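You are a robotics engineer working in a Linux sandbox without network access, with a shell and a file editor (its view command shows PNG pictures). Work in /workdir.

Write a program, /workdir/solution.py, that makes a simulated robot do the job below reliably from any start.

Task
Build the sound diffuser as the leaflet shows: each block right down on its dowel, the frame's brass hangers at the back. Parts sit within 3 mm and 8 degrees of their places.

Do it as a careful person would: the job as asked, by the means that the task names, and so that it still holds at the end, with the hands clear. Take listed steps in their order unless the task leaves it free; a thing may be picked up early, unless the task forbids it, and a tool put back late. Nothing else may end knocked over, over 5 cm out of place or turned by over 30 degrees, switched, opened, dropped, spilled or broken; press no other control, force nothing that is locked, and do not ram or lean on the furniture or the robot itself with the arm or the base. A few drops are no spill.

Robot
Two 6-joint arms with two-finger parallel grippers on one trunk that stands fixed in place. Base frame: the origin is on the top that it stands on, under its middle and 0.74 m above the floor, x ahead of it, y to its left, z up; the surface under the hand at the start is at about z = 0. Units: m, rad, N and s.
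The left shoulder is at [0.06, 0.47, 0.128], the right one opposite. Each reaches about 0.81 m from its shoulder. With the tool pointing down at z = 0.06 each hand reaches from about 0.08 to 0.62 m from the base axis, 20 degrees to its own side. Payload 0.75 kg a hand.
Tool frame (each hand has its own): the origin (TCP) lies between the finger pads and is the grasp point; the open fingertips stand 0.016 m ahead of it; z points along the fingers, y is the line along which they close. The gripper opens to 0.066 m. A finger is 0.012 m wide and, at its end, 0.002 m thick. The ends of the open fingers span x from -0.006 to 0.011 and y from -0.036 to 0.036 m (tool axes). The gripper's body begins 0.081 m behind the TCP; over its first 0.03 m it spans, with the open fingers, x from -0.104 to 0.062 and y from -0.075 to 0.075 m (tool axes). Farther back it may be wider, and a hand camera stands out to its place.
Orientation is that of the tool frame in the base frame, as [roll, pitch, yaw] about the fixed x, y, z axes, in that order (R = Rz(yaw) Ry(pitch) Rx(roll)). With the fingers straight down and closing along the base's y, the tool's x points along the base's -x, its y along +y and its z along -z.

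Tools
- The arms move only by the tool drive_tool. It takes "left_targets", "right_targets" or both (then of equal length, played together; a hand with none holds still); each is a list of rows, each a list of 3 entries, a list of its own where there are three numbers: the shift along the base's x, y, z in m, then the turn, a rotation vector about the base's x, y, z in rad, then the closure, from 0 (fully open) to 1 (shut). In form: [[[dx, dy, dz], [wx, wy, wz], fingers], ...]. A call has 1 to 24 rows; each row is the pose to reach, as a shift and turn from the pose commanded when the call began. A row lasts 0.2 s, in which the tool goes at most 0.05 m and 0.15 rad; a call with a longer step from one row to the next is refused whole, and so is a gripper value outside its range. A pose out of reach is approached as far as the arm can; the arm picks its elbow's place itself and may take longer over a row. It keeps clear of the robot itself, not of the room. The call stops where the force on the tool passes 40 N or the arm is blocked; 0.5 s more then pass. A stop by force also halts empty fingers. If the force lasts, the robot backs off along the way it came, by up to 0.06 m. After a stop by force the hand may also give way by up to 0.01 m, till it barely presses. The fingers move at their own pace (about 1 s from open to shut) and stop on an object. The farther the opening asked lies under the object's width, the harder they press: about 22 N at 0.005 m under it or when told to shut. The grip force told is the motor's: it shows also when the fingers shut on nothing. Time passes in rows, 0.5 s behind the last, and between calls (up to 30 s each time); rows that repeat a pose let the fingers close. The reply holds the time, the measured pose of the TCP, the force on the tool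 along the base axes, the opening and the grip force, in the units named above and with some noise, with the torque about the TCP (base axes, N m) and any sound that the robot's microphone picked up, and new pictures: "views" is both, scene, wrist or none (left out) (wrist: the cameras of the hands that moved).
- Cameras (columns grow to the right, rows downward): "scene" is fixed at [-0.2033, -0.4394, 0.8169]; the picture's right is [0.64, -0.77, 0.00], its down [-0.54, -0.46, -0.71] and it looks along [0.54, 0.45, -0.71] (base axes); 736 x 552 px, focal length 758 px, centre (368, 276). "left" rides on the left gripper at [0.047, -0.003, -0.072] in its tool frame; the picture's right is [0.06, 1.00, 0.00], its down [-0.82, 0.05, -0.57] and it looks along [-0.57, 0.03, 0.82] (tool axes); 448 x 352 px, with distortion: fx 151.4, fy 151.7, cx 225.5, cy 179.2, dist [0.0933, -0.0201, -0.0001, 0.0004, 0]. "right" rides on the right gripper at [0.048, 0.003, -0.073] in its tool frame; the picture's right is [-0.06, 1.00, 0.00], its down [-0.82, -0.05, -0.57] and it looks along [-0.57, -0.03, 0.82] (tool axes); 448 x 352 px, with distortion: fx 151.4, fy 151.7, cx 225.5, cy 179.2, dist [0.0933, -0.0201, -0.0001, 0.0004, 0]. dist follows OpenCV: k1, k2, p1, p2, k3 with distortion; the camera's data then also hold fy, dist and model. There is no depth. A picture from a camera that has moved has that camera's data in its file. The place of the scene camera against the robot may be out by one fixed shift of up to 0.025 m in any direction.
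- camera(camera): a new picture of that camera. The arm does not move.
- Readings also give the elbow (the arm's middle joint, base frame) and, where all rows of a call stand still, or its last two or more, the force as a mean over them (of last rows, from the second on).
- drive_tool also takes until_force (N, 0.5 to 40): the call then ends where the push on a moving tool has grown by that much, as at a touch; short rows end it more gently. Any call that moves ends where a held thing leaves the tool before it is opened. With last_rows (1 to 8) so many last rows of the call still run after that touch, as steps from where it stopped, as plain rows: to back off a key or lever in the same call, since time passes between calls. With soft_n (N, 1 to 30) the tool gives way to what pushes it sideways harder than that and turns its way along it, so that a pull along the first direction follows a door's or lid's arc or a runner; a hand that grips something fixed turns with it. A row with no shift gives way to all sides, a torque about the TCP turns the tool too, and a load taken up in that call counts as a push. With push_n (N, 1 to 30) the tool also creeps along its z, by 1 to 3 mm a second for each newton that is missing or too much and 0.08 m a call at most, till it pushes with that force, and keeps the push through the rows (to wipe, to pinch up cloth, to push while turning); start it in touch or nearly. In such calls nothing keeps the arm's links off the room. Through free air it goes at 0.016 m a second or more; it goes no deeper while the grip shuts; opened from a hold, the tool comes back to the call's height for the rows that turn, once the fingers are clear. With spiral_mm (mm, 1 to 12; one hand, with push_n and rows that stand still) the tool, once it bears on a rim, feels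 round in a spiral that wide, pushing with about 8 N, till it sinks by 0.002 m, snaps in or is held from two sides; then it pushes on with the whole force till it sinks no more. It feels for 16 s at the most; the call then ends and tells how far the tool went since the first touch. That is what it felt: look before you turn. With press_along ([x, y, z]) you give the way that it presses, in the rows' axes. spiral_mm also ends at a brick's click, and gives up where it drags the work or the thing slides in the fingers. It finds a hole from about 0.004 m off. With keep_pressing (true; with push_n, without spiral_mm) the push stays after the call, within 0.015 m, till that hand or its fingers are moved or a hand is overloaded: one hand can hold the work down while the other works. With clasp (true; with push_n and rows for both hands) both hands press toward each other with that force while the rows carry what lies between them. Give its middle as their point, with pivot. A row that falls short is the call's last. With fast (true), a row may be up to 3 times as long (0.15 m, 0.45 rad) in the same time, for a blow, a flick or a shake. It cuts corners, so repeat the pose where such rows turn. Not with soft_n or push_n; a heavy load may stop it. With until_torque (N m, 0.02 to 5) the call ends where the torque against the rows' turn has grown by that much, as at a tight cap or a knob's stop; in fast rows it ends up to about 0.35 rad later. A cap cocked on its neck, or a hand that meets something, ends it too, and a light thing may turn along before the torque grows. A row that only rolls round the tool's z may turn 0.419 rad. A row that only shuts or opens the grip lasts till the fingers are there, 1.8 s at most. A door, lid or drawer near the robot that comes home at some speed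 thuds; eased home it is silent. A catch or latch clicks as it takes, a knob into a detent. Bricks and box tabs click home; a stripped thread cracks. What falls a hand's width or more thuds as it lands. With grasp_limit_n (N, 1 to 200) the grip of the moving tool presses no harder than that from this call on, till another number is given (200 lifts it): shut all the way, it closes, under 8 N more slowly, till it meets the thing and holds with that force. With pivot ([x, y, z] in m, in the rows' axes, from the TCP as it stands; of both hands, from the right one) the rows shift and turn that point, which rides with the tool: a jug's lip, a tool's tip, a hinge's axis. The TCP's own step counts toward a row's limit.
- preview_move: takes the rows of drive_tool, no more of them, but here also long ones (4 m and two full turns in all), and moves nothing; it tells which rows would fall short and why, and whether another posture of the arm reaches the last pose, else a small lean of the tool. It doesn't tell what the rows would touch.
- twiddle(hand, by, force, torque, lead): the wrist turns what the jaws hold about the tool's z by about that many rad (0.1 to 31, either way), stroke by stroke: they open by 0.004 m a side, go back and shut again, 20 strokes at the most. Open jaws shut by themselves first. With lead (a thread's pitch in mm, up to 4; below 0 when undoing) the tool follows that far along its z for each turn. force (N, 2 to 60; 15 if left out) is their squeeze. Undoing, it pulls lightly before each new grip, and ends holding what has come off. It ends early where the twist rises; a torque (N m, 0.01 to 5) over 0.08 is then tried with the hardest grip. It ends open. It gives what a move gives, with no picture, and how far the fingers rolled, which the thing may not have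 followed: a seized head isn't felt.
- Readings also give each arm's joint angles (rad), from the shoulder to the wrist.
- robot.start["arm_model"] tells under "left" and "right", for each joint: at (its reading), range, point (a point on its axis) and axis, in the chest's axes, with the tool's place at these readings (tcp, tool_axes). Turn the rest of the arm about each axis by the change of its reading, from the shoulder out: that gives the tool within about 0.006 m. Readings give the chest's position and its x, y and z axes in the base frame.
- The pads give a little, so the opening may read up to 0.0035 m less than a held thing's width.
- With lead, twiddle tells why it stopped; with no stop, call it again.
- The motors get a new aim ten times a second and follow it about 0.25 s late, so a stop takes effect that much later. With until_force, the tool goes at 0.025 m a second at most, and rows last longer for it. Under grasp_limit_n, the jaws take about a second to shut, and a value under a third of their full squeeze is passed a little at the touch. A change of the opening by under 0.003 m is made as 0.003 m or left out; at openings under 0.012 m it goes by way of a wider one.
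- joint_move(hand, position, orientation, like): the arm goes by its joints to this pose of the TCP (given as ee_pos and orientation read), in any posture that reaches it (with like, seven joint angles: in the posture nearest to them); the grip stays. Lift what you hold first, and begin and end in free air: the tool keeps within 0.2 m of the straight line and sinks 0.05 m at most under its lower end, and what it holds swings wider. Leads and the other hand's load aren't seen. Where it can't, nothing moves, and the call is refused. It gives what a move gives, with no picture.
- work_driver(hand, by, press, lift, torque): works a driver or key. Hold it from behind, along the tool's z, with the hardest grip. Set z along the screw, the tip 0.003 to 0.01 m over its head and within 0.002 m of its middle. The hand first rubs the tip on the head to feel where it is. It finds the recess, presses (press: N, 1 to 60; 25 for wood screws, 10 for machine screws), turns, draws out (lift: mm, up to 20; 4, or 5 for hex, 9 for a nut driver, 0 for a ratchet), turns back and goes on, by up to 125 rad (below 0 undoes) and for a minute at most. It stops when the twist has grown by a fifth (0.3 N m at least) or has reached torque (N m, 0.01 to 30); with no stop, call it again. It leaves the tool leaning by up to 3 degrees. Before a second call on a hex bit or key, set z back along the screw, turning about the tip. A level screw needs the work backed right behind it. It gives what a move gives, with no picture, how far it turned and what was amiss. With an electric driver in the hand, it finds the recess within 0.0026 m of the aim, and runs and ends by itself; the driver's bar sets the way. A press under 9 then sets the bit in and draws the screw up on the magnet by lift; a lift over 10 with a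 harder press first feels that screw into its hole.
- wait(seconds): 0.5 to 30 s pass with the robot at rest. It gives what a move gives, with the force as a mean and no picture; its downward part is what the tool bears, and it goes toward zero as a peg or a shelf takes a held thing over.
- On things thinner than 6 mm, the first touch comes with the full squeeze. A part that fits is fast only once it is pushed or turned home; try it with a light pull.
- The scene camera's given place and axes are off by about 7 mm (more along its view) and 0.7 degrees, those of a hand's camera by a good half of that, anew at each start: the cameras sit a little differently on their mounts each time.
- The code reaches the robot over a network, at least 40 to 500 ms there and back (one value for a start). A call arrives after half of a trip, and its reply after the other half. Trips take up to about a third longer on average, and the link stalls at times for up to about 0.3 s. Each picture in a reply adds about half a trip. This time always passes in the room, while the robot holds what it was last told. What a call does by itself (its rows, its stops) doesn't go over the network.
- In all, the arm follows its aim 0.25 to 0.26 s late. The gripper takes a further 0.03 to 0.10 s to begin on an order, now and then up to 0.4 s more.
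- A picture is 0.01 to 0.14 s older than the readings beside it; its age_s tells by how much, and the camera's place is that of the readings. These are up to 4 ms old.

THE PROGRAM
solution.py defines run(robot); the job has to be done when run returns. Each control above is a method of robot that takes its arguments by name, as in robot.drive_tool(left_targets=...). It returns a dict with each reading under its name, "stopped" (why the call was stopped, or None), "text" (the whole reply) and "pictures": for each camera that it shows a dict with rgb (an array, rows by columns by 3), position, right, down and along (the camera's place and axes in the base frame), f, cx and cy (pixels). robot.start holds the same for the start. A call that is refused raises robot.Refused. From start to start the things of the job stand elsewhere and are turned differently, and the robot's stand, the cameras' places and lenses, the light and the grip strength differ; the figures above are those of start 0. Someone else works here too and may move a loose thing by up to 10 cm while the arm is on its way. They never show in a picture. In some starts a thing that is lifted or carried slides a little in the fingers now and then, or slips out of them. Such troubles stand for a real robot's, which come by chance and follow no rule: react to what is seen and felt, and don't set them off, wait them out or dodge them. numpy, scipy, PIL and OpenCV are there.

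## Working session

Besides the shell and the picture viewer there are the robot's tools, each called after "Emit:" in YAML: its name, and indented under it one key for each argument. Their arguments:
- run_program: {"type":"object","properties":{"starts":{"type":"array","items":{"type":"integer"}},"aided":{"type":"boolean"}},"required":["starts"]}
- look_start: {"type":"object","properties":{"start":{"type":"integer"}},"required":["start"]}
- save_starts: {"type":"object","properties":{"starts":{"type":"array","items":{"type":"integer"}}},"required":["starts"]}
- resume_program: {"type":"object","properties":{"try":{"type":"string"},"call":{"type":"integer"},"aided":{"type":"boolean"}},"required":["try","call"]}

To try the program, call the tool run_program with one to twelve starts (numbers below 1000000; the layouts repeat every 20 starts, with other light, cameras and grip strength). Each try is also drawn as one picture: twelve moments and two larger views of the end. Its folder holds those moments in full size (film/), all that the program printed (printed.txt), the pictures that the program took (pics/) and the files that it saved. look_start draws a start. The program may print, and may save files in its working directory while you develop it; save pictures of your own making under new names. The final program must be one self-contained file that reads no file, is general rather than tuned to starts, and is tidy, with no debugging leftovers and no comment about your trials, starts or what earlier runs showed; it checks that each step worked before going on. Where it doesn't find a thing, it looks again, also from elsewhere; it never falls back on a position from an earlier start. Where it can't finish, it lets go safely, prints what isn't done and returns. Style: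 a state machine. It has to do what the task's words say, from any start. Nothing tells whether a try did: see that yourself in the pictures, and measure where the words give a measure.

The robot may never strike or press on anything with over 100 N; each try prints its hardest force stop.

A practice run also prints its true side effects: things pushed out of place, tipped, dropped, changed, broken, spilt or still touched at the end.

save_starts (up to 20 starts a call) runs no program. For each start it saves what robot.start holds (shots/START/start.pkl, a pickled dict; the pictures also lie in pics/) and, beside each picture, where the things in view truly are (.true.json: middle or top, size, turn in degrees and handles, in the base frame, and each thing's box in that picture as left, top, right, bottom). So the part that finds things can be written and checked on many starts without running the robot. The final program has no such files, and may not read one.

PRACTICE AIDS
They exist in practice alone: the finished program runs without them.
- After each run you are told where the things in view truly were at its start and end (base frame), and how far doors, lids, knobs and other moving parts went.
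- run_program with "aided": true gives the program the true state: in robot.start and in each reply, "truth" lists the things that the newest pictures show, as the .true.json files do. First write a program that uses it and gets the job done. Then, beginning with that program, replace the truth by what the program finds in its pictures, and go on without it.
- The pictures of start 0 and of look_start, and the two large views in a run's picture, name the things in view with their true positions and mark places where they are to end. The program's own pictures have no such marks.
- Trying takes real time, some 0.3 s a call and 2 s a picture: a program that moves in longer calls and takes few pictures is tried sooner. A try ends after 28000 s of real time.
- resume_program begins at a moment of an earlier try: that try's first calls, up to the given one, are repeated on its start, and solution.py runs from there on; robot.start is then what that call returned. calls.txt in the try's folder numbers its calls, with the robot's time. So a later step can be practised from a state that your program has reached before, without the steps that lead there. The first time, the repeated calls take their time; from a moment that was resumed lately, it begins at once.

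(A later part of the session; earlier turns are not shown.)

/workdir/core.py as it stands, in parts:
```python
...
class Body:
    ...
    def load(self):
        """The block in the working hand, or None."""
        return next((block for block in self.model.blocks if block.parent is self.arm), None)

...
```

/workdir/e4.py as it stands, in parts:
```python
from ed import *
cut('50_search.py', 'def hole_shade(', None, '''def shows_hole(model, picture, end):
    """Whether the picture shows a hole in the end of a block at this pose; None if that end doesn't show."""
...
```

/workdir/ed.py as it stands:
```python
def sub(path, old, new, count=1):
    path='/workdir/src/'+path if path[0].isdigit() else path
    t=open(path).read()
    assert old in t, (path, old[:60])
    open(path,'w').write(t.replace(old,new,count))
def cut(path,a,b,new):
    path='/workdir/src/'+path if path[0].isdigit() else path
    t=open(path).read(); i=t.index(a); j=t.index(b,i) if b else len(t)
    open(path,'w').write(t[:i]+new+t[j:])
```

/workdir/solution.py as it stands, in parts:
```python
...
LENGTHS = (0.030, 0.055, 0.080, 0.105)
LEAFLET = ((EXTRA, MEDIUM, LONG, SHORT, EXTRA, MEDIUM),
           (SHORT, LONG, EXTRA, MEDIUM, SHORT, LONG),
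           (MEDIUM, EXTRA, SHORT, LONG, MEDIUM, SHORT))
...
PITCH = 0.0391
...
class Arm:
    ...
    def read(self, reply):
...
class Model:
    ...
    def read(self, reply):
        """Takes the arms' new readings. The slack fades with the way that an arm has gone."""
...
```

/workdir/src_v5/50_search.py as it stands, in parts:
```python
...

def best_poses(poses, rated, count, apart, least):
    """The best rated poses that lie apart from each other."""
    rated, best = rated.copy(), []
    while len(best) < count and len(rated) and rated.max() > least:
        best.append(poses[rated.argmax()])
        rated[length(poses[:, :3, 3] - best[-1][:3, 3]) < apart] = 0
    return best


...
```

```bash
cd /workdir && python3 - <<'E'
from ed import *
sub('50_search.py','def best_poses(poses, rated, count, apart, least):','def best_poses(poses, rated, count, spacing, least):')
sub('50_search.py','best[-1][:3, 3]) < apart] = 0','best[-1][:3, 3]) < spacing] = 0')
E
python3 build.py final && python3 - <<'E'
import ast,re,collections
s=open('/workdir/solution.py').read()
t=ast.parse(s)
names=collections.Counter(re.findall(r'[A-Za-z_]\w*',s))
defs=[n.name for n in ast.walk(t) if isinstance(n,(ast.FunctionDef,ast.ClassDef))]
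for n in t.body:
    if isinstance(n,ast.Assign):
        defs+= [x.id for x in ast.walk(n.targets[0]) if isinstance(x,ast.Name)]
print('unused',[d for d in defs if names[d]<2])
import builtins
glob=set(defs)|{'np','cv2','Rotation','itertools','contextlib'}|set(dir(builtins))
for f in ast.walk(t):
    if isinstance(f,ast.FunctionDef):
        st={x.id for x in ast.walk(f) if isinstance(x,ast.Name) and isinstance(x.ctx,ast.Store)}|{a.arg for a in ast.walk(f) if isinstance(a,ast.arg)}
        ld={x.id for x in ast.walk(f) if isinstance(x,ast.Name) and isinstance(x.ctx,ast.Load)}
        if st-ld-{'_','self'}: print('unused local',f.name,st-ld-{'_','self'})
        if ld-st-glob: print('undefined?',f.name,ld-st-glob)
E
python3 -c "import solution" && md5sum solution.py && cp solution.py final_v2.py
```

```text
unused []
undefined? shown {'picture', 'eye', 'others'}
undefined? run {'trouble'}
undefined? rank {'self'}
3e1866df93bb6e2de33b12a15b882494  solution.py
```

Emit:
run_program:
  starts: [5000,5001,5002,5003,5004,5005,5006,5007,5008,5009]
  aided: false

```text
start 5000: the program ran to its end; ended at 875 s after 329 calls; force stops 0; side effects: none; picture: runs/038_start5000/film.png
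truly, at the start (base frame, m): diffuser frame middle [0.303, 0.054, 0.016], turned -92.0 degrees; extra long block middle [0.388, 0.423, 0.057], turned -83.0 degrees; extra long block middle [0.399, -0.151, 0.057], turned -95.0 degrees; extra long block middle [0.395, 0.354, 0.057], turned -81.0 degrees; long block middle [0.402, -0.22, 0.044], turned -95.0 degrees; long block middle [0.401, 0.283, 0.044], turned -89.0 degrees; extra long block middle [0.401, -0.288, 0.057], turned -92.0 degrees; medium block middle [0.318, 0.414, 0.032], turned -87.0 degrees; long block middle [0.331, -0.15, 0.044], turned -93.0 degrees; long block middle [0.324, 0.343, 0.044], turned -90.0 degrees; medium block middle [0.329, -0.222, 0.032], turned -95.0 degrees; medium block middle [0.333, 0.274, 0.032], turned -80.0 degrees; medium block middle [0.33, -0.29, 0.032], turned -87.0 degrees; medium block middle [0.246, 0.405, 0.032], turned -88.0 degrees; short block middle [0.261, -0.15, 0.019], turned -91.0 degrees; short block middle [0.253, 0.337, 0.019], turned -80.0 degrees
truly, at the end (base frame, m): diffuser frame middle [0.303, 0.054, 0.016], turned -92.0 degrees; extra long block middle [0.333, 0.151, 0.068], turned -92.0 degrees; extra long block middle [0.328, -0.005, 0.068], turned -92.0 degrees; extra long block middle [0.253, 0.114, 0.068], turned -93.0 degrees; long block middle [0.25, 0.037, 0.055], turned -91.0 degrees; long block middle [0.33, 0.073, 0.055], turned 178.0 degrees; extra long block middle [0.291, 0.075, 0.068], turned -2.0 degrees; medium block middle [0.331, 0.112, 0.043], turned 178.0 degrees; long block middle [0.287, -0.043, 0.055], turned -92.0 degrees; long block middle [0.292, 0.114, 0.055], turned -92.0 degrees; medium block middle [0.327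, -0.045, 0.043], turned 178.0 degrees; medium block middle [0.29, 0.035, 0.043], turned 178.0 degrees; medium block middle [0.249, -0.003, 0.043], turned -2.0 degrees; medium block middle [0.254, 0.154, 0.043], turned -92.0 degrees; short block middle [0.289, -0.004, 0.03], turned -1.0 degrees; short block middle [0.293, 0.152, 0.03], turned 178.0 degrees
Setback: the right arm was stopped: stopped in row 8 (right hand): the held thing left the tool; the commanded pose is now the measured one
Setback: another block is not where it was
Setback: the left arm was stopped: stopped in row 5 (left hand): the held thing left the tool; the commanded pose is now the measured one
The diffuser is built.

start 5001: the program ran to its end; ended at 724 s after 340 calls; force stops 0; side effects: none; picture: runs/038_start5001/film.png
truly, at the start (base frame, m): diffuser frame middle [0.313, 0.093, 0.016], turned -88.0 degrees; extra long block middle [0.39, 0.449, 0.057], turned -86.0 degrees; extra long block middle [0.416, -0.098, 0.057], turned 78.0 degrees; extra long block middle [0.393, 0.38, 0.057], turned -85.0 degrees; long block middle [0.402, -0.17, 0.044], turned -95.0 degrees; long block middle [0.395, 0.308, 0.044], turned -92.0 degrees; extra long block middle [0.401, -0.238, 0.057], turned -92.0 degrees; medium block middle [0.32, 0.444, 0.032], turned -90.0 degrees; long block middle [0.331, -0.099, 0.044], turned -93.0 degrees; long block middle [0.322, 0.373, 0.044], turned -93.0 degrees; medium block middle [0.329, -0.172, 0.032], turned -95.0 degrees; medium block middle [0.327, 0.304, 0.032], turned -83.0 degrees; medium block middle [0.33, -0.24, 0.032], turned -87.0 degrees; medium block middle [0.247, 0.439, 0.032], turned -91.0 degrees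; short block middle [0.261, -0.1, 0.019], turned -91.0 degrees; short block middle [0.251, 0.371, 0.019], turned -83.0 degrees
truly, at the end (base frame, m): diffuser frame middle [0.313, 0.093, 0.016], turned -88.0 degrees; extra long block middle [0.337, 0.191, 0.068], turned -178.0 degrees; extra long block middle [0.3, 0.112, 0.068], turned 92.0 degrees; extra long block middle [0.26, 0.15, 0.068], turned -89.0 degrees; long block middle [0.262, 0.072, 0.055], turned -88.0 degrees; long block middle [0.339, 0.113, 0.055], turned -88.0 degrees; extra long block middle [0.341, 0.035, 0.068], turned 1.0 degrees; medium block middle [0.338, 0.152, 0.043], turned -178.0 degrees; long block middle [0.303, -0.005, 0.055], turned -178.0 degrees; long block middle [0.299, 0.152, 0.055], turned -89.0 degrees; medium block middle [0.342, -0.005, 0.043], turned 1.0 degrees; medium block middle [0.301, 0.073, 0.043], turned -178.0 degrees; medium block middle [0.263, 0.032, 0.043], turned 2.0 degrees; medium block middle [0.259, 0.189, 0.043], turned -88.0 degrees; short block middle [0.302, 0.034, 0.03], turned 1.0 degrees; short block middle [0.298, 0.19, 0.03], turned -179.0 degrees
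Setback: the right arm was stopped: stopped in row 9 (right hand): the held thing left the tool; the commanded pose is now the measured one
Setback: the left arm was stopped: stopped in row 4 (left hand): the held thing left the tool; the commanded pose is now the measured one
The diffuser is built.

start 5002: the program ran to its end; ended at 690 s after 313 calls; force stops 0; side effects: none; picture: runs/038_start5002/film.png
truly, at the start (base frame, m): diffuser frame middle [0.307, 0.109, 0.016], turned -83.0 degrees; extra long block middle [0.398, 0.457, 0.057], turned -90.0 degrees; extra long block middle [0.41, -0.082, 0.057], turned -84.0 degrees; extra long block middle [0.397, 0.388, 0.057], turned -88.0 degrees; long block middle [0.401, -0.164, 0.044], turned -93.0 degrees; long block middle [0.394, 0.317, 0.044], turned -96.0 degrees; extra long block middle [0.412, -0.246, 0.057], turned -23.0 degrees; medium block middle [0.328, 0.457, 0.032], turned -94.0 degrees; long block middle [0.327, -0.096, 0.044], turned -90.0 degrees; long block middle [0.325, 0.386, 0.044], turned -97.0 degrees; medium block middle [0.328, -0.169, 0.032], turned -93.0 degrees; medium block middle [0.325, 0.317, 0.032], turned -87.0 degrees; medium block middle [0.332, -0.237, 0.032], turned -85.0 degrees; medium block middle [0.255, 0.457, 0.032], turned -95.0 degrees; short block middle [0.257, -0.099, 0.019], turned -89.0 degrees; short block middle [0.254, 0.389, 0.019], turned -87.0 degrees
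truly, at the end (base frame, m): diffuser frame middle [0.307, 0.109, 0.016], turned -83.0 degrees; extra long block middle [0.248, 0.16, 0.068], turned -85.0 degrees; extra long block middle [0.341, 0.054, 0.068], turned -83.0 degrees; extra long block middle [0.321, 0.209, 0.068], turned -172.0 degrees; long block middle [0.258, 0.083, 0.055], turned 7.0 degrees; long block middle [0.331, 0.131, 0.055], turned -83.0 degrees; extra long block middle [0.292, 0.126, 0.068], turned 7.0 degrees; medium block middle [0.297, 0.088, 0.043], turned -173.0 degrees; long block middle [0.307, 0.01, 0.055], turned -172.0 degrees; long block middle [0.287, 0.166, 0.055], turned -83.0 degrees; medium block middle [0.346, 0.015, 0.043], turned -83.0 degrees; medium block middle [0.326, 0.171, 0.043], turned -173.0 degrees; medium block middle [0.263, 0.043, 0.043], turned 8.0 degrees; medium block middle [0.244, 0.199, 0.043], turned -83.0 degrees; short block middle [0.268, 0.005, 0.03], turned 7.0 degrees; short block middle [0.282, 0.204, 0.03], turned -173.0 degrees
The diffuser is built.

start 5003: the program ran to its end; ended at 817 s after 337 calls; force stops 0; side effects: none; picture: runs/038_start5003/film.png
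truly, at the start (base frame, m): diffuser frame middle [0.327, 0.118, 0.016], turned -82.0 degrees; extra long block middle [0.402, 0.461, 0.057], turned -89.0 degrees; extra long block middle [0.4, -0.106, 0.057], turned -98.0 degrees; extra long block middle [0.401, 0.392, 0.057], turned -87.0 degrees; long block middle [0.399, -0.175, 0.044], turned -98.0 degrees; long block middle [0.399, 0.32, 0.044], turned -95.0 degrees; extra long block middle [0.41, -0.252, 0.057], turned 167.0 degrees; medium block middle [0.331, 0.459, 0.032], turned -93.0 degrees; long block middle [0.332, -0.101, 0.044], turned -95.0 degrees; long block middle [0.33, 0.389, 0.044], turned -96.0 degrees; medium block middle [0.326, -0.173, 0.032], turned -98.0 degrees; medium block middle [0.331, 0.319, 0.032], turned -86.0 degrees; medium block middle [0.324, -0.242, 0.032], turned -90.0 degrees; medium block middle [0.258, 0.458, 0.032], turned -94.0 degrees; short block middle [0.262, -0.098, 0.019], turned -94.0 degrees; short block middle [0.259, 0.39, 0.019], turned -86.0 degrees
truly, at the end (base frame, m): diffuser frame middle [0.327, 0.118, 0.016], turned -82.0 degrees; extra long block middle [0.267, 0.169, 0.068], turned -82.0 degrees; extra long block middle [0.361, 0.063, 0.068], turned -81.0 degrees; extra long block middle [0.339, 0.219, 0.068], turned -172.0 degrees; long block middle [0.278, 0.091, 0.055], turned -81.0 degrees; long block middle [0.35, 0.141, 0.055], turned -81.0 degrees; extra long block middle [0.311, 0.135, 0.068], turned -82.0 degrees; medium block middle [0.317, 0.097, 0.043], turned -172.0 degrees; long block middle [0.328, 0.019, 0.055], turned -82.0 degrees; long block middle [0.306, 0.175, 0.055], turned -82.0 degrees; medium block middle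 [0.283, 0.052, 0.043], turned -81.0 degrees; medium block middle [0.344, 0.18, 0.043], turned -172.0 degrees; medium block middle [0.367, 0.025, 0.043], turned 9.0 degrees; medium block middle [0.261, 0.207, 0.043], turned -82.0 degrees; short block middle [0.272, 0.13, 0.03], turned 8.0 degrees; short block middle [0.3, 0.213, 0.03], turned -171.0 degrees
The diffuser is built.

start 5004: the program ran to its end; ended at 742 s after 361 calls; force stops 0; side effects: none; picture: runs/038_start5004/film.png
truly, at the start (base frame, m): diffuser frame middle [0.316, 0.09, 0.016], turned -89.0 degrees; extra long block middle [0.386, 0.456, 0.057], turned -84.0 degrees; extra long block middle [0.399, -0.1, 0.057], turned -95.0 degrees; extra long block middle [0.391, 0.387, 0.057], turned -82.0 degrees; long block middle [0.402, -0.17, 0.044], turned -95.0 degrees; long block middle [0.396, 0.316, 0.044], turned -90.0 degrees; extra long block middle [0.401, -0.238, 0.057], turned -92.0 degrees; medium block middle [0.316, 0.449, 0.032], turned -88.0 degrees; long block middle [0.331, -0.099, 0.044], turned -93.0 degrees; long block middle [0.32, 0.378, 0.044], turned -91.0 degrees; medium block middle [0.329, -0.172, 0.032], turned -95.0 degrees; medium block middle [0.327, 0.309, 0.032], turned -81.0 degrees; medium block middle [0.33, -0.24, 0.032], turned -87.0 degrees; medium block middle [0.243, 0.441, 0.032], turned -89.0 degrees; short block middle [0.261, -0.1, 0.019], turned -91.0 degrees; short block middle [0.249, 0.374, 0.019], turned -81.0 degrees
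truly, at the end (base frame, m): diffuser frame middle [0.316, 0.09, 0.016], turned -89.0 degrees; extra long block middle [0.341, 0.188, 0.068], turned -89.0 degrees; extra long block middle [0.343, 0.031, 0.068], turned -89.0 degrees; extra long block middle [0.263, 0.147, 0.068], turned -91.0 degrees; long block middle [0.264, 0.069, 0.055], turned -90.0 degrees; long block middle [0.342, 0.109, 0.055], turned -90.0 degrees; extra long block middle [0.303, 0.109, 0.068], turned -89.0 degrees; medium block middle [0.342, 0.148, 0.043], turned -179.0 degrees; long block middle [0.304, -0.008, 0.055], turned -90.0 degrees; long block middle [0.302, 0.148, 0.055], turned -89.0 degrees; medium block middle [0.344, -0.008, 0.043], turned 1.0 degrees; medium block middle [0.303, 0.07, 0.043], turned -180.0 degrees; medium block middle [0.265, 0.03, 0.043], turned 1.0 degrees; medium block middle [0.262, 0.187, 0.043], turned -89.0 degrees; short block middle [0.343, 0.07, 0.03], turned 0.0 degrees; short block middle [0.301, 0.188, 0.03], turned -179.0 degrees
The diffuser is built.

start 5005: the program ran to its end; ended at 701 s after 320 calls; force stops 0; side effects: none; picture: runs/038_start5005/film.png
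truly, at the start (base frame, m): diffuser frame middle [0.311, 0.101, 0.016], turned -81.0 degrees; extra long block middle [0.402, 0.461, 0.057], turned -89.0 degrees; extra long block middle [0.399, -0.101, 0.057], turned -95.0 degrees; extra long block middle [0.401, 0.392, 0.057], turned -87.0 degrees; long block middle [0.402, -0.17, 0.044], turned -95.0 degrees; long block middle [0.399, 0.32, 0.044], turned -95.0 degrees; extra long block middle [0.401, -0.238, 0.057], turned -92.0 degrees; medium block middle [0.331, 0.459, 0.032], turned -93.0 degrees; long block middle [0.331, -0.1, 0.044], turned -93.0 degrees; long block middle [0.33, 0.389, 0.044], turned -96.0 degrees; medium block middle [0.329, -0.172, 0.032], turned -95.0 degrees; medium block middle [0.331, 0.319, 0.032], turned -86.0 degrees; medium block middle [0.33, -0.24, 0.032], turned -87.0 degrees; medium block middle [0.258, 0.458, 0.032], turned -94.0 degrees; short block middle [0.261, -0.1, 0.019], turned -91.0 degrees; short block middle [0.259, 0.39, 0.019], turned -86.0 degrees
truly, at the end (base frame, m): diffuser frame middle [0.311, 0.101, 0.016], turned -81.0 degrees; extra long block middle [0.251, 0.152, 0.068], turned -81.0 degrees; extra long block middle [0.346, 0.048, 0.068], turned -82.0 degrees; extra long block middle [0.322, 0.202, 0.068], turned -171.0 degrees; long block middle [0.262, 0.074, 0.055], turned -81.0 degrees; long block middle [0.334, 0.124, 0.055], turned -81.0 degrees; extra long block middle [0.295, 0.119, 0.068], turned 9.0 degrees; medium block middle [0.328, 0.164, 0.043], turned -171.0 degrees; long block middle [0.313, 0.003, 0.055], turned -81.0 degrees; long block middle [0.289, 0.158, 0.055], turned -81.0 degrees; medium block middle [0.352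, 0.008, 0.043], turned -81.0 degrees; medium block middle [0.301, 0.08, 0.043], turned -172.0 degrees; medium block middle [0.268, 0.035, 0.043], turned 9.0 degrees; medium block middle [0.244, 0.191, 0.043], turned -82.0 degrees; short block middle [0.307, 0.042, 0.03], turned 9.0 degrees; short block middle [0.283, 0.197, 0.03], turned -171.0 degrees
The diffuser is built.

start 5006: the program ran to its end; ended at 686 s after 297 calls; force stops 0; side effects: none; picture: runs/038_start5006/film.png
truly, at the start (base frame, m): diffuser frame middle [0.201, 0.015, 0.016], turned -84.0 degrees; extra long block middle [0.294, 0.369, 0.057], turned 80.0 degrees; extra long block middle [0.312, -0.198, 0.057], turned 57.0 degrees; extra long block middle [0.301, 0.283, 0.057], turned -89.0 degrees; long block middle [0.302, -0.27, 0.044], turned -95.0 degrees; long block middle [0.297, 0.212, 0.044], turned -97.0 degrees; extra long block middle [0.301, -0.338, 0.057], turned -92.0 degrees; medium block middle [0.234, 0.353, 0.032], turned -95.0 degrees; long block middle [0.231, -0.199, 0.044], turned -93.0 degrees; long block middle [0.23, 0.283, 0.044], turned -98.0 degrees; medium block middle [0.229, -0.272, 0.032], turned -95.0 degrees; medium block middle [0.228, 0.213, 0.032], turned -88.0 degrees; medium block middle [0.23, -0.34, 0.032], turned -87.0 degrees; medium block middle [0.161, 0.355, 0.032], turned -96.0 degrees; short block middle [0.161, -0.2, 0.019], turned -91.0 degrees; short block middle [0.159, 0.287, 0.019], turned -88.0 degrees
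truly, at the end (base frame, m): diffuser frame middle [0.202, 0.014, 0.016], turned -84.0 degrees; extra long block middle [0.218, 0.115, 0.068], turned 6.0 degrees; extra long block middle [0.187, 0.033, 0.068], turned 96.0 degrees; extra long block middle [0.144, 0.067, 0.068], turned 96.0 degrees; long block middle [0.152, -0.01, 0.055], turned -84.0 degrees; long block middle [0.226, 0.037, 0.055], turned -84.0 degrees; extra long block middle [0.233, -0.041, 0.068], turned 6.0 degrees; medium block middle [0.191, -0.007, 0.043], turned -174.0 degrees; long block middle [0.199, -0.084, 0.055], turned -84.0 degrees; long block middle [0.183, 0.072, 0.055], turned -84.0 degrees; medium block middle [0.238, -0.081, 0.043], turned -84.0 degrees; medium block middle [0.156, -0.05, 0.043], turned 6.0 degrees; medium block middle [0.14, 0.107, 0.043], turned -84.0 degrees; short block middle [0.194, -0.045, 0.03], turned 96.0 degrees; short block middle [0.148, 0.028, 0.03], turned 96.0 degrees; short block middle [0.23, -0.002, 0.03], turned -84.0 degrees
The diffuser is built.

start 5007: the program ran to its end; ended at 721 s after 338 calls; force stops 0; side effects: none; picture: runs/038_start5007/film.png
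truly, at the start (base frame, m): diffuser frame middle [0.328, 0.106, 0.016], turned -87.0 degrees; extra long block middle [0.393, 0.45, 0.057], turned -87.0 degrees; extra long block middle [0.399, -0.101, 0.057], turned -95.0 degrees; extra long block middle [0.394, 0.381, 0.057], turned -85.0 degrees; long block middle [0.402, -0.17, 0.044], turned -95.0 degrees; long block middle [0.395, 0.31, 0.044], turned -93.0 degrees; extra long block middle [0.389, -0.25, 0.057], turned -112.0 degrees; medium block middle [0.336, 0.448, 0.032], turned 92.0 degrees; long block middle [0.331, -0.1, 0.044], turned -93.0 degrees; long block middle [0.323, 0.376, 0.044], turned -94.0 degrees; medium block middle [0.329, -0.172, 0.032], turned -95.0 degrees; medium block middle [0.327, 0.306, 0.032], turned -84.0 degrees; medium block middle [0.325, -0.252, 0.032], turned 176.0 degrees; short block middle [0.261, -0.1, 0.019], turned -91.0 degrees; short block middle [0.252, 0.375, 0.019], turned -84.0 degrees; short block middle [0.261, -0.17, 0.019], turned -96.0 degrees
truly, at the end (base frame, m): diffuser frame middle [0.329, 0.107, 0.016], turned -87.0 degrees; extra long block middle [0.349, 0.206, 0.068], turned -87.0 degrees; extra long block middle [0.314, 0.125, 0.068], turned -87.0 degrees; extra long block middle [0.273, 0.162, 0.068], turned -88.0 degrees; long block middle [0.278, 0.085, 0.055], turned -87.0 degrees; long block middle [0.354, 0.128, 0.055], turned -87.0 degrees; extra long block middle [0.358, 0.05, 0.068], turned -87.0 degrees; medium block middle [0.317, 0.087, 0.043], turned 3.0 degrees; long block middle [0.321, 0.009, 0.055], turned -87.0 degrees; long block middle [0.313, 0.165, 0.055], turned -87.0 degrees; medium block middle [0.28,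 0.045, 0.043], turned 4.0 degrees; medium block middle [0.352, 0.167, 0.043], turned -177.0 degrees; medium block middle [0.361, 0.01, 0.043], turned -86.0 degrees; medium block middle [0.271, 0.202, 0.043], turned -87.0 degrees; short block middle [0.319, 0.048, 0.03], turned 4.0 degrees; short block middle [0.31, 0.204, 0.03], turned -176.0 degrees
Setback: the block is not where it seemed to be
The diffuser is built.

start 5008: the program ran to its end; ended at 649 s after 315 calls; force stops 0; side effects: none; picture: runs/038_start5008/film.png
truly, at the start (base frame, m): diffuser frame middle [0.309, 0.11, 0.016], turned -85.0 degrees; extra long block middle [0.391, 0.454, 0.057], turned -87.0 degrees; extra long block middle [0.379, -0.106, 0.057], turned -13.0 degrees; extra long block middle [0.393, 0.385, 0.057], turned -85.0 degrees; long block middle [0.392, -0.185, 0.044], turned -97.0 degrees; long block middle [0.394, 0.314, 0.044], turned -92.0 degrees; extra long block middle [0.389, -0.254, 0.057], turned -93.0 degrees; medium block middle [0.32, 0.45, 0.032], turned -91.0 degrees; long block middle [0.322, -0.113, 0.044], turned -94.0 degrees; long block middle [0.322, 0.379, 0.044], turned -93.0 degrees; medium block middle [0.318, -0.185, 0.032], turned -97.0 degrees; medium block middle [0.326, 0.31, 0.032], turned -84.0 degrees; medium block middle [0.318, -0.254, 0.032], turned -89.0 degrees; medium block middle [0.248, 0.446, 0.032], turned -92.0 degrees; short block middle [0.253, -0.111, 0.019], turned -93.0 degrees; short block middle [0.251, 0.378, 0.019], turned -84.0 degrees
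truly, at the end (base frame, m): diffuser frame middle [0.309, 0.11, 0.016], turned -85.0 degrees; extra long block middle [0.327, 0.209, 0.068], turned -175.0 degrees; extra long block middle [0.34, 0.054, 0.068], turned 5.0 degrees; extra long block middle [0.252, 0.163, 0.068], turned -86.0 degrees; long block middle [0.259, 0.086, 0.055], turned -85.0 degrees; long block middle [0.334, 0.131, 0.055], turned -85.0 degrees; extra long block middle [0.294, 0.128, 0.068], turned 5.0 degrees; medium block middle [0.33, 0.171, 0.043], turned -175.0 degrees; long block middle [0.304, 0.011, 0.055], turned -85.0 degrees; long block middle [0.291, 0.167, 0.055], turned -85.0 degrees; medium block middle [0.262, 0.046, 0.043], turned 5.0 degrees; medium block middle [0.298, 0.089, 0.043], turned -175.0 degrees; medium block middle [0.344, 0.014, 0.043], turned 5.0 degrees; medium block middle [0.249, 0.203, 0.043], turned -85.0 degrees; short block middle [0.337, 0.093, 0.03], turned 6.0 degrees; short block middle [0.288, 0.206, 0.03], turned -175.0 degrees
The diffuser is built.

start 5009: the program ran to its end; ended at 799 s after 325 calls; force stops 0; side effects: none; picture: runs/038_start5009/film.png
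truly, at the start (base frame, m): diffuser frame middle [0.322, 0.102, 0.016], turned -92.0 degrees; extra long block middle [0.387, 0.463, 0.057], turned -85.0 degrees; extra long block middle [0.399, -0.101, 0.057], turned -95.0 degrees; extra long block middle [0.392, 0.394, 0.057], turned -83.0 degrees; long block middle [0.402, -0.17, 0.044], turned -95.0 degrees; long block middle [0.396, 0.323, 0.044], turned -90.0 degrees; extra long block middle [0.401, -0.238, 0.057], turned -92.0 degrees; medium block middle [0.317, 0.456, 0.032], turned -89.0 degrees; long block middle [0.317, -0.101, 0.044], turned 7.0 degrees; long block middle [0.321, 0.385, 0.044], turned -91.0 degrees; medium block middle [0.329, -0.172, 0.032], turned -95.0 degrees; medium block middle [0.328, 0.316, 0.032], turned -82.0 degrees; medium block middle [0.336, -0.256, 0.032], turned 73.0 degrees; medium block middle [0.245, 0.449, 0.032], turned -90.0 degrees; short block middle [0.261, -0.1, 0.019], turned -91.0 degrees; short block middle [0.25, 0.381, 0.019], turned -82.0 degrees
truly, at the end (base frame, m): diffuser frame middle [0.322, 0.102, 0.016], turned -92.0 degrees; extra long block middle [0.353, 0.198, 0.068], turned -92.0 degrees; extra long block middle [0.31, 0.122, 0.068], turned -92.0 degrees; extra long block middle [0.272, 0.162, 0.068], turned -94.0 degrees; long block middle [0.269, 0.085, 0.055], turned -92.0 degrees; long block middle [0.349, 0.12, 0.055], turned -92.0 degrees; extra long block middle [0.346, 0.042, 0.068], turned -2.0 degrees; medium block middle [0.351, 0.159, 0.043], turned -93.0 degrees; long block middle [0.305, 0.004, 0.055], turned -2.0 degrees; long block middle [0.312, 0.161, 0.055], turned -92.0 degrees; medium block middle [0.344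, 0.002, 0.043], turned 178.0 degrees; medium block middle [0.308, 0.082, 0.043], turned 178.0 degrees; medium block middle [0.267, 0.045, 0.043], turned 178.0 degrees; medium block middle [0.274, 0.202, 0.043], turned -92.0 degrees; short block middle [0.348, 0.081, 0.03], turned -2.0 degrees; short block middle [0.313, 0.2, 0.03], turned 178.0 degrees
The diffuser is built.
```

```bash
cd /workdir && ls runs/038_start5000 runs/038_start5000/film && cat runs/038_start5000/printed.txt && python3 -c "
from PIL import Image
import glob
for f in sorted(glob.glob('runs/038_start5000/film/*'))[-3:]+['runs/038_start5000/film.png']: print(f, Image.open(f).size)"; ls *.py
```

```text
runs/038_start5000:
calls.txt
film
film.png
pics
printed.txt
solution.py

runs/038_start5000/film:
00_0s.png
01_38s.png
02_65s.png
03_100s.png
04_147s.png
05_212s.png
06_266s.png
07_380s.png
08_532s.png
09_696s.png
10_778s.png
11_875s.png
Setback: the right arm was stopped: stopped in row 8 (right hand): the held thing left the tool; the commanded pose is now the measured one
Setback: another block is not where it was
Setback: the left arm was stopped: stopped in row 5 (left hand): the held thing left the tool; the commanded pose is now the measured one
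The diffuser is built.
runs/038_start5000/film/09_696s.png (640, 400)
runs/038_start5000/film/10_778s.png (640, 400)
runs/038_start5000/film/11_875s.png (640, 400)
runs/038_start5000/film.png (1280, 1000)
a2.py
a3.py
b1.py
b2.py
b3.py
brief.py
build.py
c1.py
cal0.py
cal1.py
cal2.py
cap.py
cfg.py
cfg0.py
col0.py
core.py
dbg.py
dev.py
e1.py
e2.py
e3.py
e4.py
e5.py
ed.py
exp1.py
exp10.py
exp11.py
exp2.py
exp3.py
exp4.py
exp5.py
exp6.py
exp7.py
exp8.py
exp9.py
f1.py
f2.py
f3.py
f4.py
fake.py
final_v2.py
h1.py
h2.py
ins.py
jl.py
k2.py
k3.py
kin0.py
kin1.py
lag.py
lag2.py
lag3.py
ld.py
lf.py
m2.py
mont.py
mv.py
rp.py
s1.py
s2.py
s3.py
s4.py
sheet.py
solution.py
t1.py
t10.py
t11.py
t12.py
t13.py
t14.py
t15.py
t2.py
t3.py
t4.py
t5.py
t6.py
t7.py
t8.py
t9.py
zoom.py
```

View /workdir/runs/038_start5000/film.png

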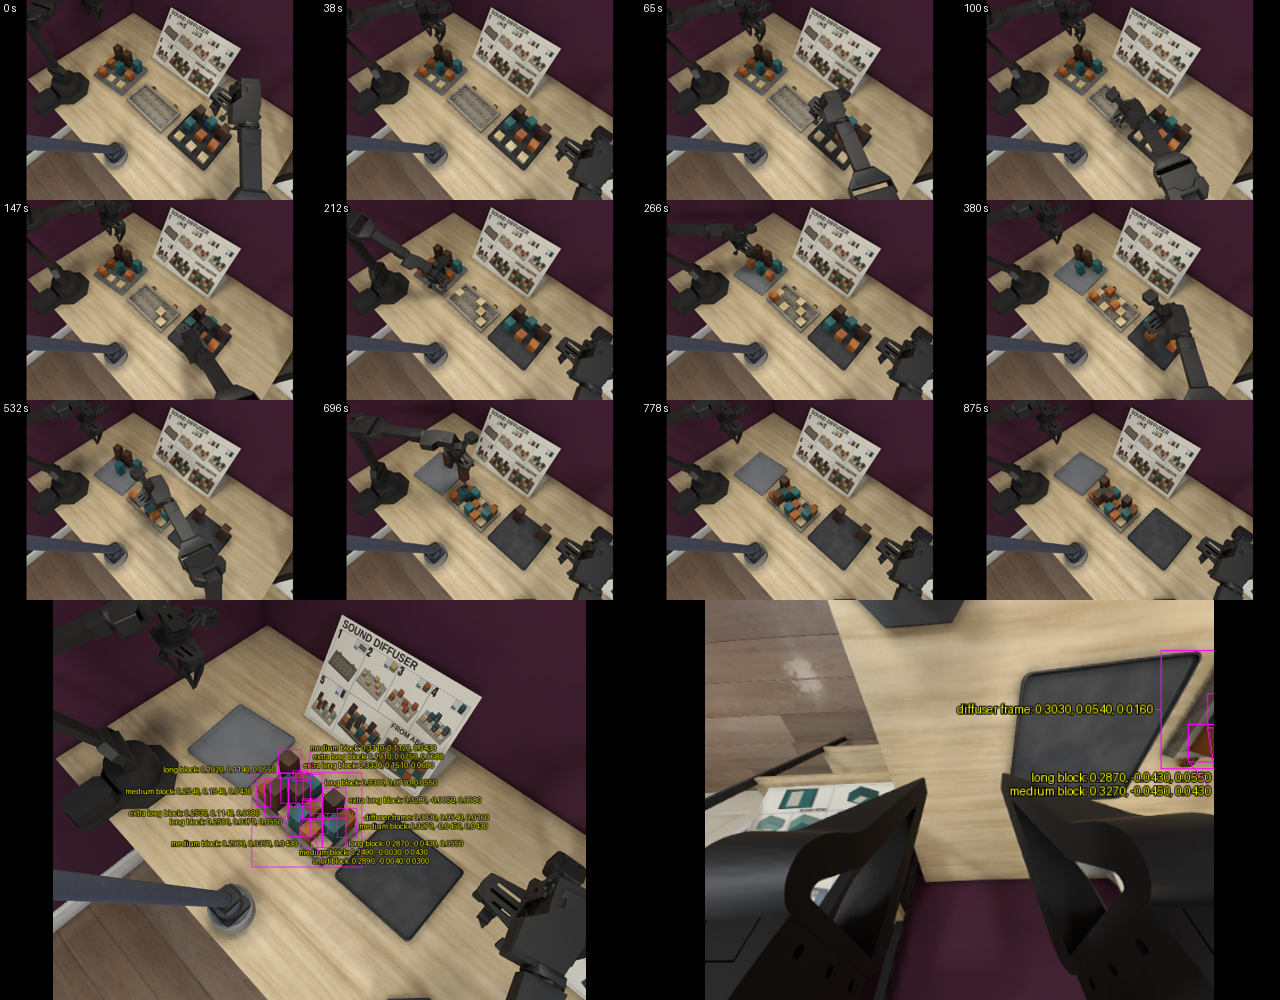

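```bash
cd /workdir && cat > verify.py <<'E'
import numpy as np,sys
from solution import LEAFLET,LENGTHS,PITCH
K={'X':3,'L':2,'M':1,'S':0}
def check(name,text):
    items=[t.split() for t in text.strip().split(';')]
    fx,fy,fa=map(float,items[0][1:])
    a=np.radians(fa); R=np.array([[np.cos(a),-np.sin(a)],[np.sin(a),np.cos(a)]])
    P=np.array([[float(v) for v in i[1:]] for i in items[1:]])/[1000,1000,1000,1]
    c=np.array([fx,fy])/1000-R@[0,0.0112]
    loc=(P[:,:2]-c)@R
    col=np.round(loc[:,0]/PITCH+2.5).astype(int); row=np.round(1-loc[:,1]/PITCH).astype(int)
    ok=all(LEAFLET[r][q]==K[i[0]] for r,q,i in zip(row,col,items[1:])) and len(set(zip(row,col)))==len(row)
    d=np.c_[loc-np.c_[(col-2.5)*PITCH,(1-row)*PITCH], P[:,2]-[0.015+LENGTHS[K[i[0]]]/2 for i in items[1:]]]
    ang=abs((P[:,3]-fa+45)%90-45)
    print(name,'pattern',ok,'n',len(row),'max off mm %.1f'%(np.linalg.norm(d,axis=1).max()*1e3),'max dz %.1f'%(abs(d[:,2]).max()*1e3),'max turn',ang.max())
for line in open(sys.argv[1]):
    if line.strip(): check(*line.split(':'))
E
cat > ends038.txt <<'E'
5000:F 303 54 -92;X 333 151 68 -92;X 328 -5 68 -92;X 253 114 68 -93;L 250 37 55 -91;L 330 73 55 178;X 291 75 68 -2;M 331 112 43 178;L 287 -43 55 -92;L 292 114 55 -92;M 327 -45 43 178;M 290 35 43 178;M 249 -3 43 -2;M 254 154 43 -92;S 289 -4 30 -1;S 293 152 30 178
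5001:F 313 93 -88;X 337 191 68 -178;X 300 112 68 92;X 260 150 68 -89;L 262 72 55 -88;L 339 113 55 -88;X 341 35 68 1;M 338 152 43 -178;L 303 -5 55 -178;L 299 152 55 -89;M 342 -5 43 1;M 301 73 43 -178;M 263 32 43 2;M 259 189 43 -88;S 302 34 30 1;S 298 190 30 -179
5002:F 307 109 -83;X 248 160 68 -85;X 341 54 68 -83;X 321 209 68 -172;L 258 83 55 7;L 331 131 55 -83;X 292 126 68 7;M 297 88 43 -173;L 307 10 55 -172;L 287 166 55 -83;M 346 15 43 -83;M 326 171 43 -173;M 263 43 43 8;M 244 199 43 -83;S 268 5 30 7;S 282 204 30 -173
5003:F 327 118 -82;X 267 169 68 -82;X 361 63 68 -81;X 339 219 68 -172;L 278 91 55 -81;L 350 141 55 -81;X 311 135 68 -82;M 317 97 43 -172;L 328 19 55 -82;L 306 175 55 -82;M 283 52 43 -81;M 344 180 43 -172;M 367 25 43 9;M 261 207 43 -82;S 272 130 30 8;S 300 213 30 -171
5004:F 316 90 -89;X 341 188 68 -89;X 343 31 68 -89;X 263 147 68 -91;L 264 69 55 -90;L 342 109 55 -90;X 303 109 68 -89;M 342 148 43 -179;L 304 -8 55 -90;L 302 148 55 -89;M 344 -8 43 1;M 303 70 43 -180;M 265 30 43 1;M 262 187 43 -89;S 343 70 30 0;S 301 188 30 -179
5005:F 311 101 -81;X 251 152 68 -81;X 346 48 68 -82;X 322 202 68 -171;L 262 74 55 -81;L 334 124 55 -81;X 295 119 68 9;M 328 164 43 -171;L 313 3 55 -81;L 289 158 55 -81;M 352 8 43 -81;M 301 80 43 -172;M 268 35 43 9;M 244 191 43 -82;S 307 42 30 9;S 283 197 30 -171
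5006:F 202 14 -84;X 218 115 68 6;X 187 33 68 96;X 144 67 68 96;L 152 -10 55 -84;L 226 37 55 -84;X 233 -41 68 6;M 191 -7 43 -174;L 199 -84 55 -84;L 183 72 55 -84;M 238 -81 43 -84;M 156 -50 43 6;M 140 107 43 -84;S 194 -45 30 96;S 148 28 30 96;S 230 -2 30 -84
5007:F 329 107 -87;X 349 206 68 -87;X 314 125 68 -87;X 273 162 68 -88;L 278 85 55 -87;L 354 128 55 -87;X 358 50 68 -87;M 317 87 43 3;L 321 9 55 -87;L 313 165 55 -87;M 280 45 43 4;M 352 167 43 -177;M 361 10 43 -86;M 271 202 43 -87;S 319 48 30 4;S 310 204 30 -176
5008:F 309 110 -85;X 327 209 68 -175;X 340 54 68 5;X 252 163 68 -86;L 259 86 55 -85;L 334 131 55 -85;X 294 128 68 5;M 330 171 43 -175;L 304 11 55 -85;L 291 167 55 -85;M 262 46 43 5;M 298 89 43 -175;M 344 14 43 5;M 249 203 43 -85;S 337 93 30 6;S 288 206 30 -175
5009:F 322 102 -92;X 353 198 68 -92;X 310 122 68 -92;X 272 162 68 -94;L 269 85 55 -92;L 349 120 55 -92;X 346 42 68 -2;M 351 159 43 -93;L 305 4 55 -2;L 312 161 55 -92;M 344 2 43 178;M 308 82 43 178;M 267 45 43 178;M 274 202 43 -92;S 348 81 30 -2;S 313 200 30 178
E
python3 verify.py ends038.txt
cat > endmont.py <<'E'
import sys,glob
from PIL import Image,ImageDraw
runs=sorted(glob.glob('runs/%s_*'%sys.argv[1]))
W,H=448,352
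im=Image.new('RGB',(W*4,H*((len(runs)+3)//4)))
for k,r in enumerate(runs):
    f=sorted(glob.glob(r+'/pics/*.png'))[-1]
    p=Image.open(f).convert('RGB').crop((112,40,336,216)).resize((W,H),Image.LANCZOS)
    ImageDraw.Draw(p).text((4,4),r[-4:]+' '+f.split('/')[-1],fill=(255,0,0))
    im.paste(p,(k%4*W,k//4*H))
im.save('end_%s.png'%sys.argv[1])
E
python3 endmont.py 038; ls runs/038_start5000/pics | tail -3
```

```text
5000 pattern True n 15 max off mm 2.3 max dz 0.5 max turn 1.0
5001 pattern True n 15 max off mm 2.7 max dz 0.5 max turn 1.0
5002 pattern True n 15 max off mm 2.3 max dz 0.5 max turn 2.0
5003 pattern True n 15 max off mm 2.8 max dz 0.5 max turn 1.0
5004 pattern True n 15 max off mm 2.5 max dz 0.5 max turn 2.0
5005 pattern True n 15 max off mm 2.6 max dz 0.5 max turn 1.0
5006 pattern True n 15 max off mm 3.0 max dz 0.5 max turn 0.0
5007 pattern True n 15 max off mm 3.0 max dz 0.5 max turn 1.0
5008 pattern True n 15 max off mm 2.4 max dz 0.5 max turn 1.0
5009 pattern True n 15 max off mm 2.9 max dz 0.5 max turn 2.0
379_right.png
380_right.json
380_right.png
```

View /workdir/end_038.png

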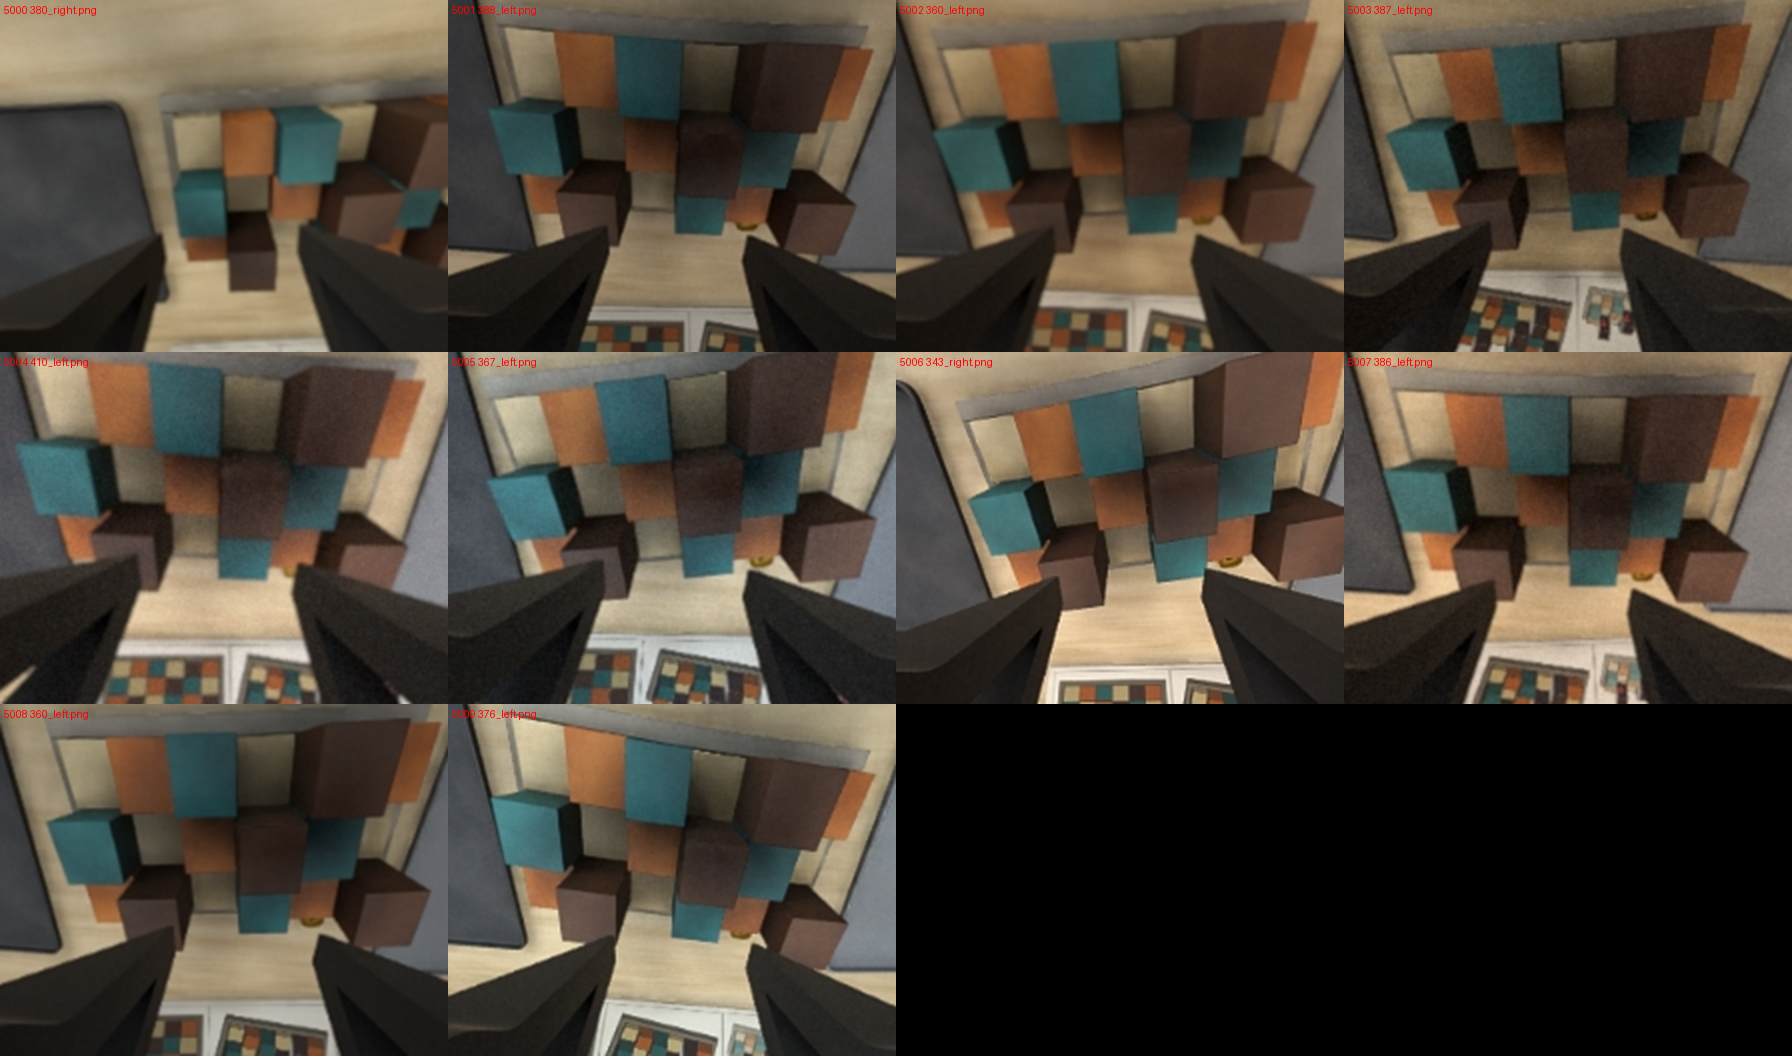

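```bash
cd /workdir && f=$(ls shots/0/*/*scene*.true.json shots/0/*scene*.true.json 2>/dev/null | head -1); python3 - "$f" <<'E'
import json,sys
d=json.load(open(sys.argv[1]))
d=d if isinstance(d,list) else d.get('things',d)
print([t for t in d if 'frame' in str(t)][:1])
E
```

```text
[{'name': 'diffuser frame', 'centre': [0.303, 0.054, 0.016], 'size': [0.26, 0.168, 0.031], 'yaw': -92.0, 'tilt': 0, 'foot_top_z': [0.0, 0.031], 'box': [234, 256, 442, 418]}]
```

```bash
cd /workdir && sed -i 's/\[0,0.0112\]/[0,0.168\/2-0.0711]/' verify.py && python3 verify.py ends038.txt
```

```text
5000 pattern True n 15 max off mm 1.4 max dz 0.5 max turn 1.0
5001 pattern True n 15 max off mm 1.5 max dz 0.5 max turn 1.0
5002 pattern True n 15 max off mm 1.6 max dz 0.5 max turn 2.0
5003 pattern True n 15 max off mm 1.2 max dz 0.5 max turn 1.0
5004 pattern True n 15 max off mm 1.5 max dz 0.5 max turn 2.0
5005 pattern True n 15 max off mm 1.7 max dz 0.5 max turn 1.0
5006 pattern True n 15 max off mm 1.5 max dz 0.5 max turn 0.0
5007 pattern True n 15 max off mm 1.5 max dz 0.5 max turn 1.0
5008 pattern True n 15 max off mm 1.2 max dz 0.5 max turn 1.0
5009 pattern True n 15 max off mm 1.7 max dz 0.5 max turn 2.0
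```

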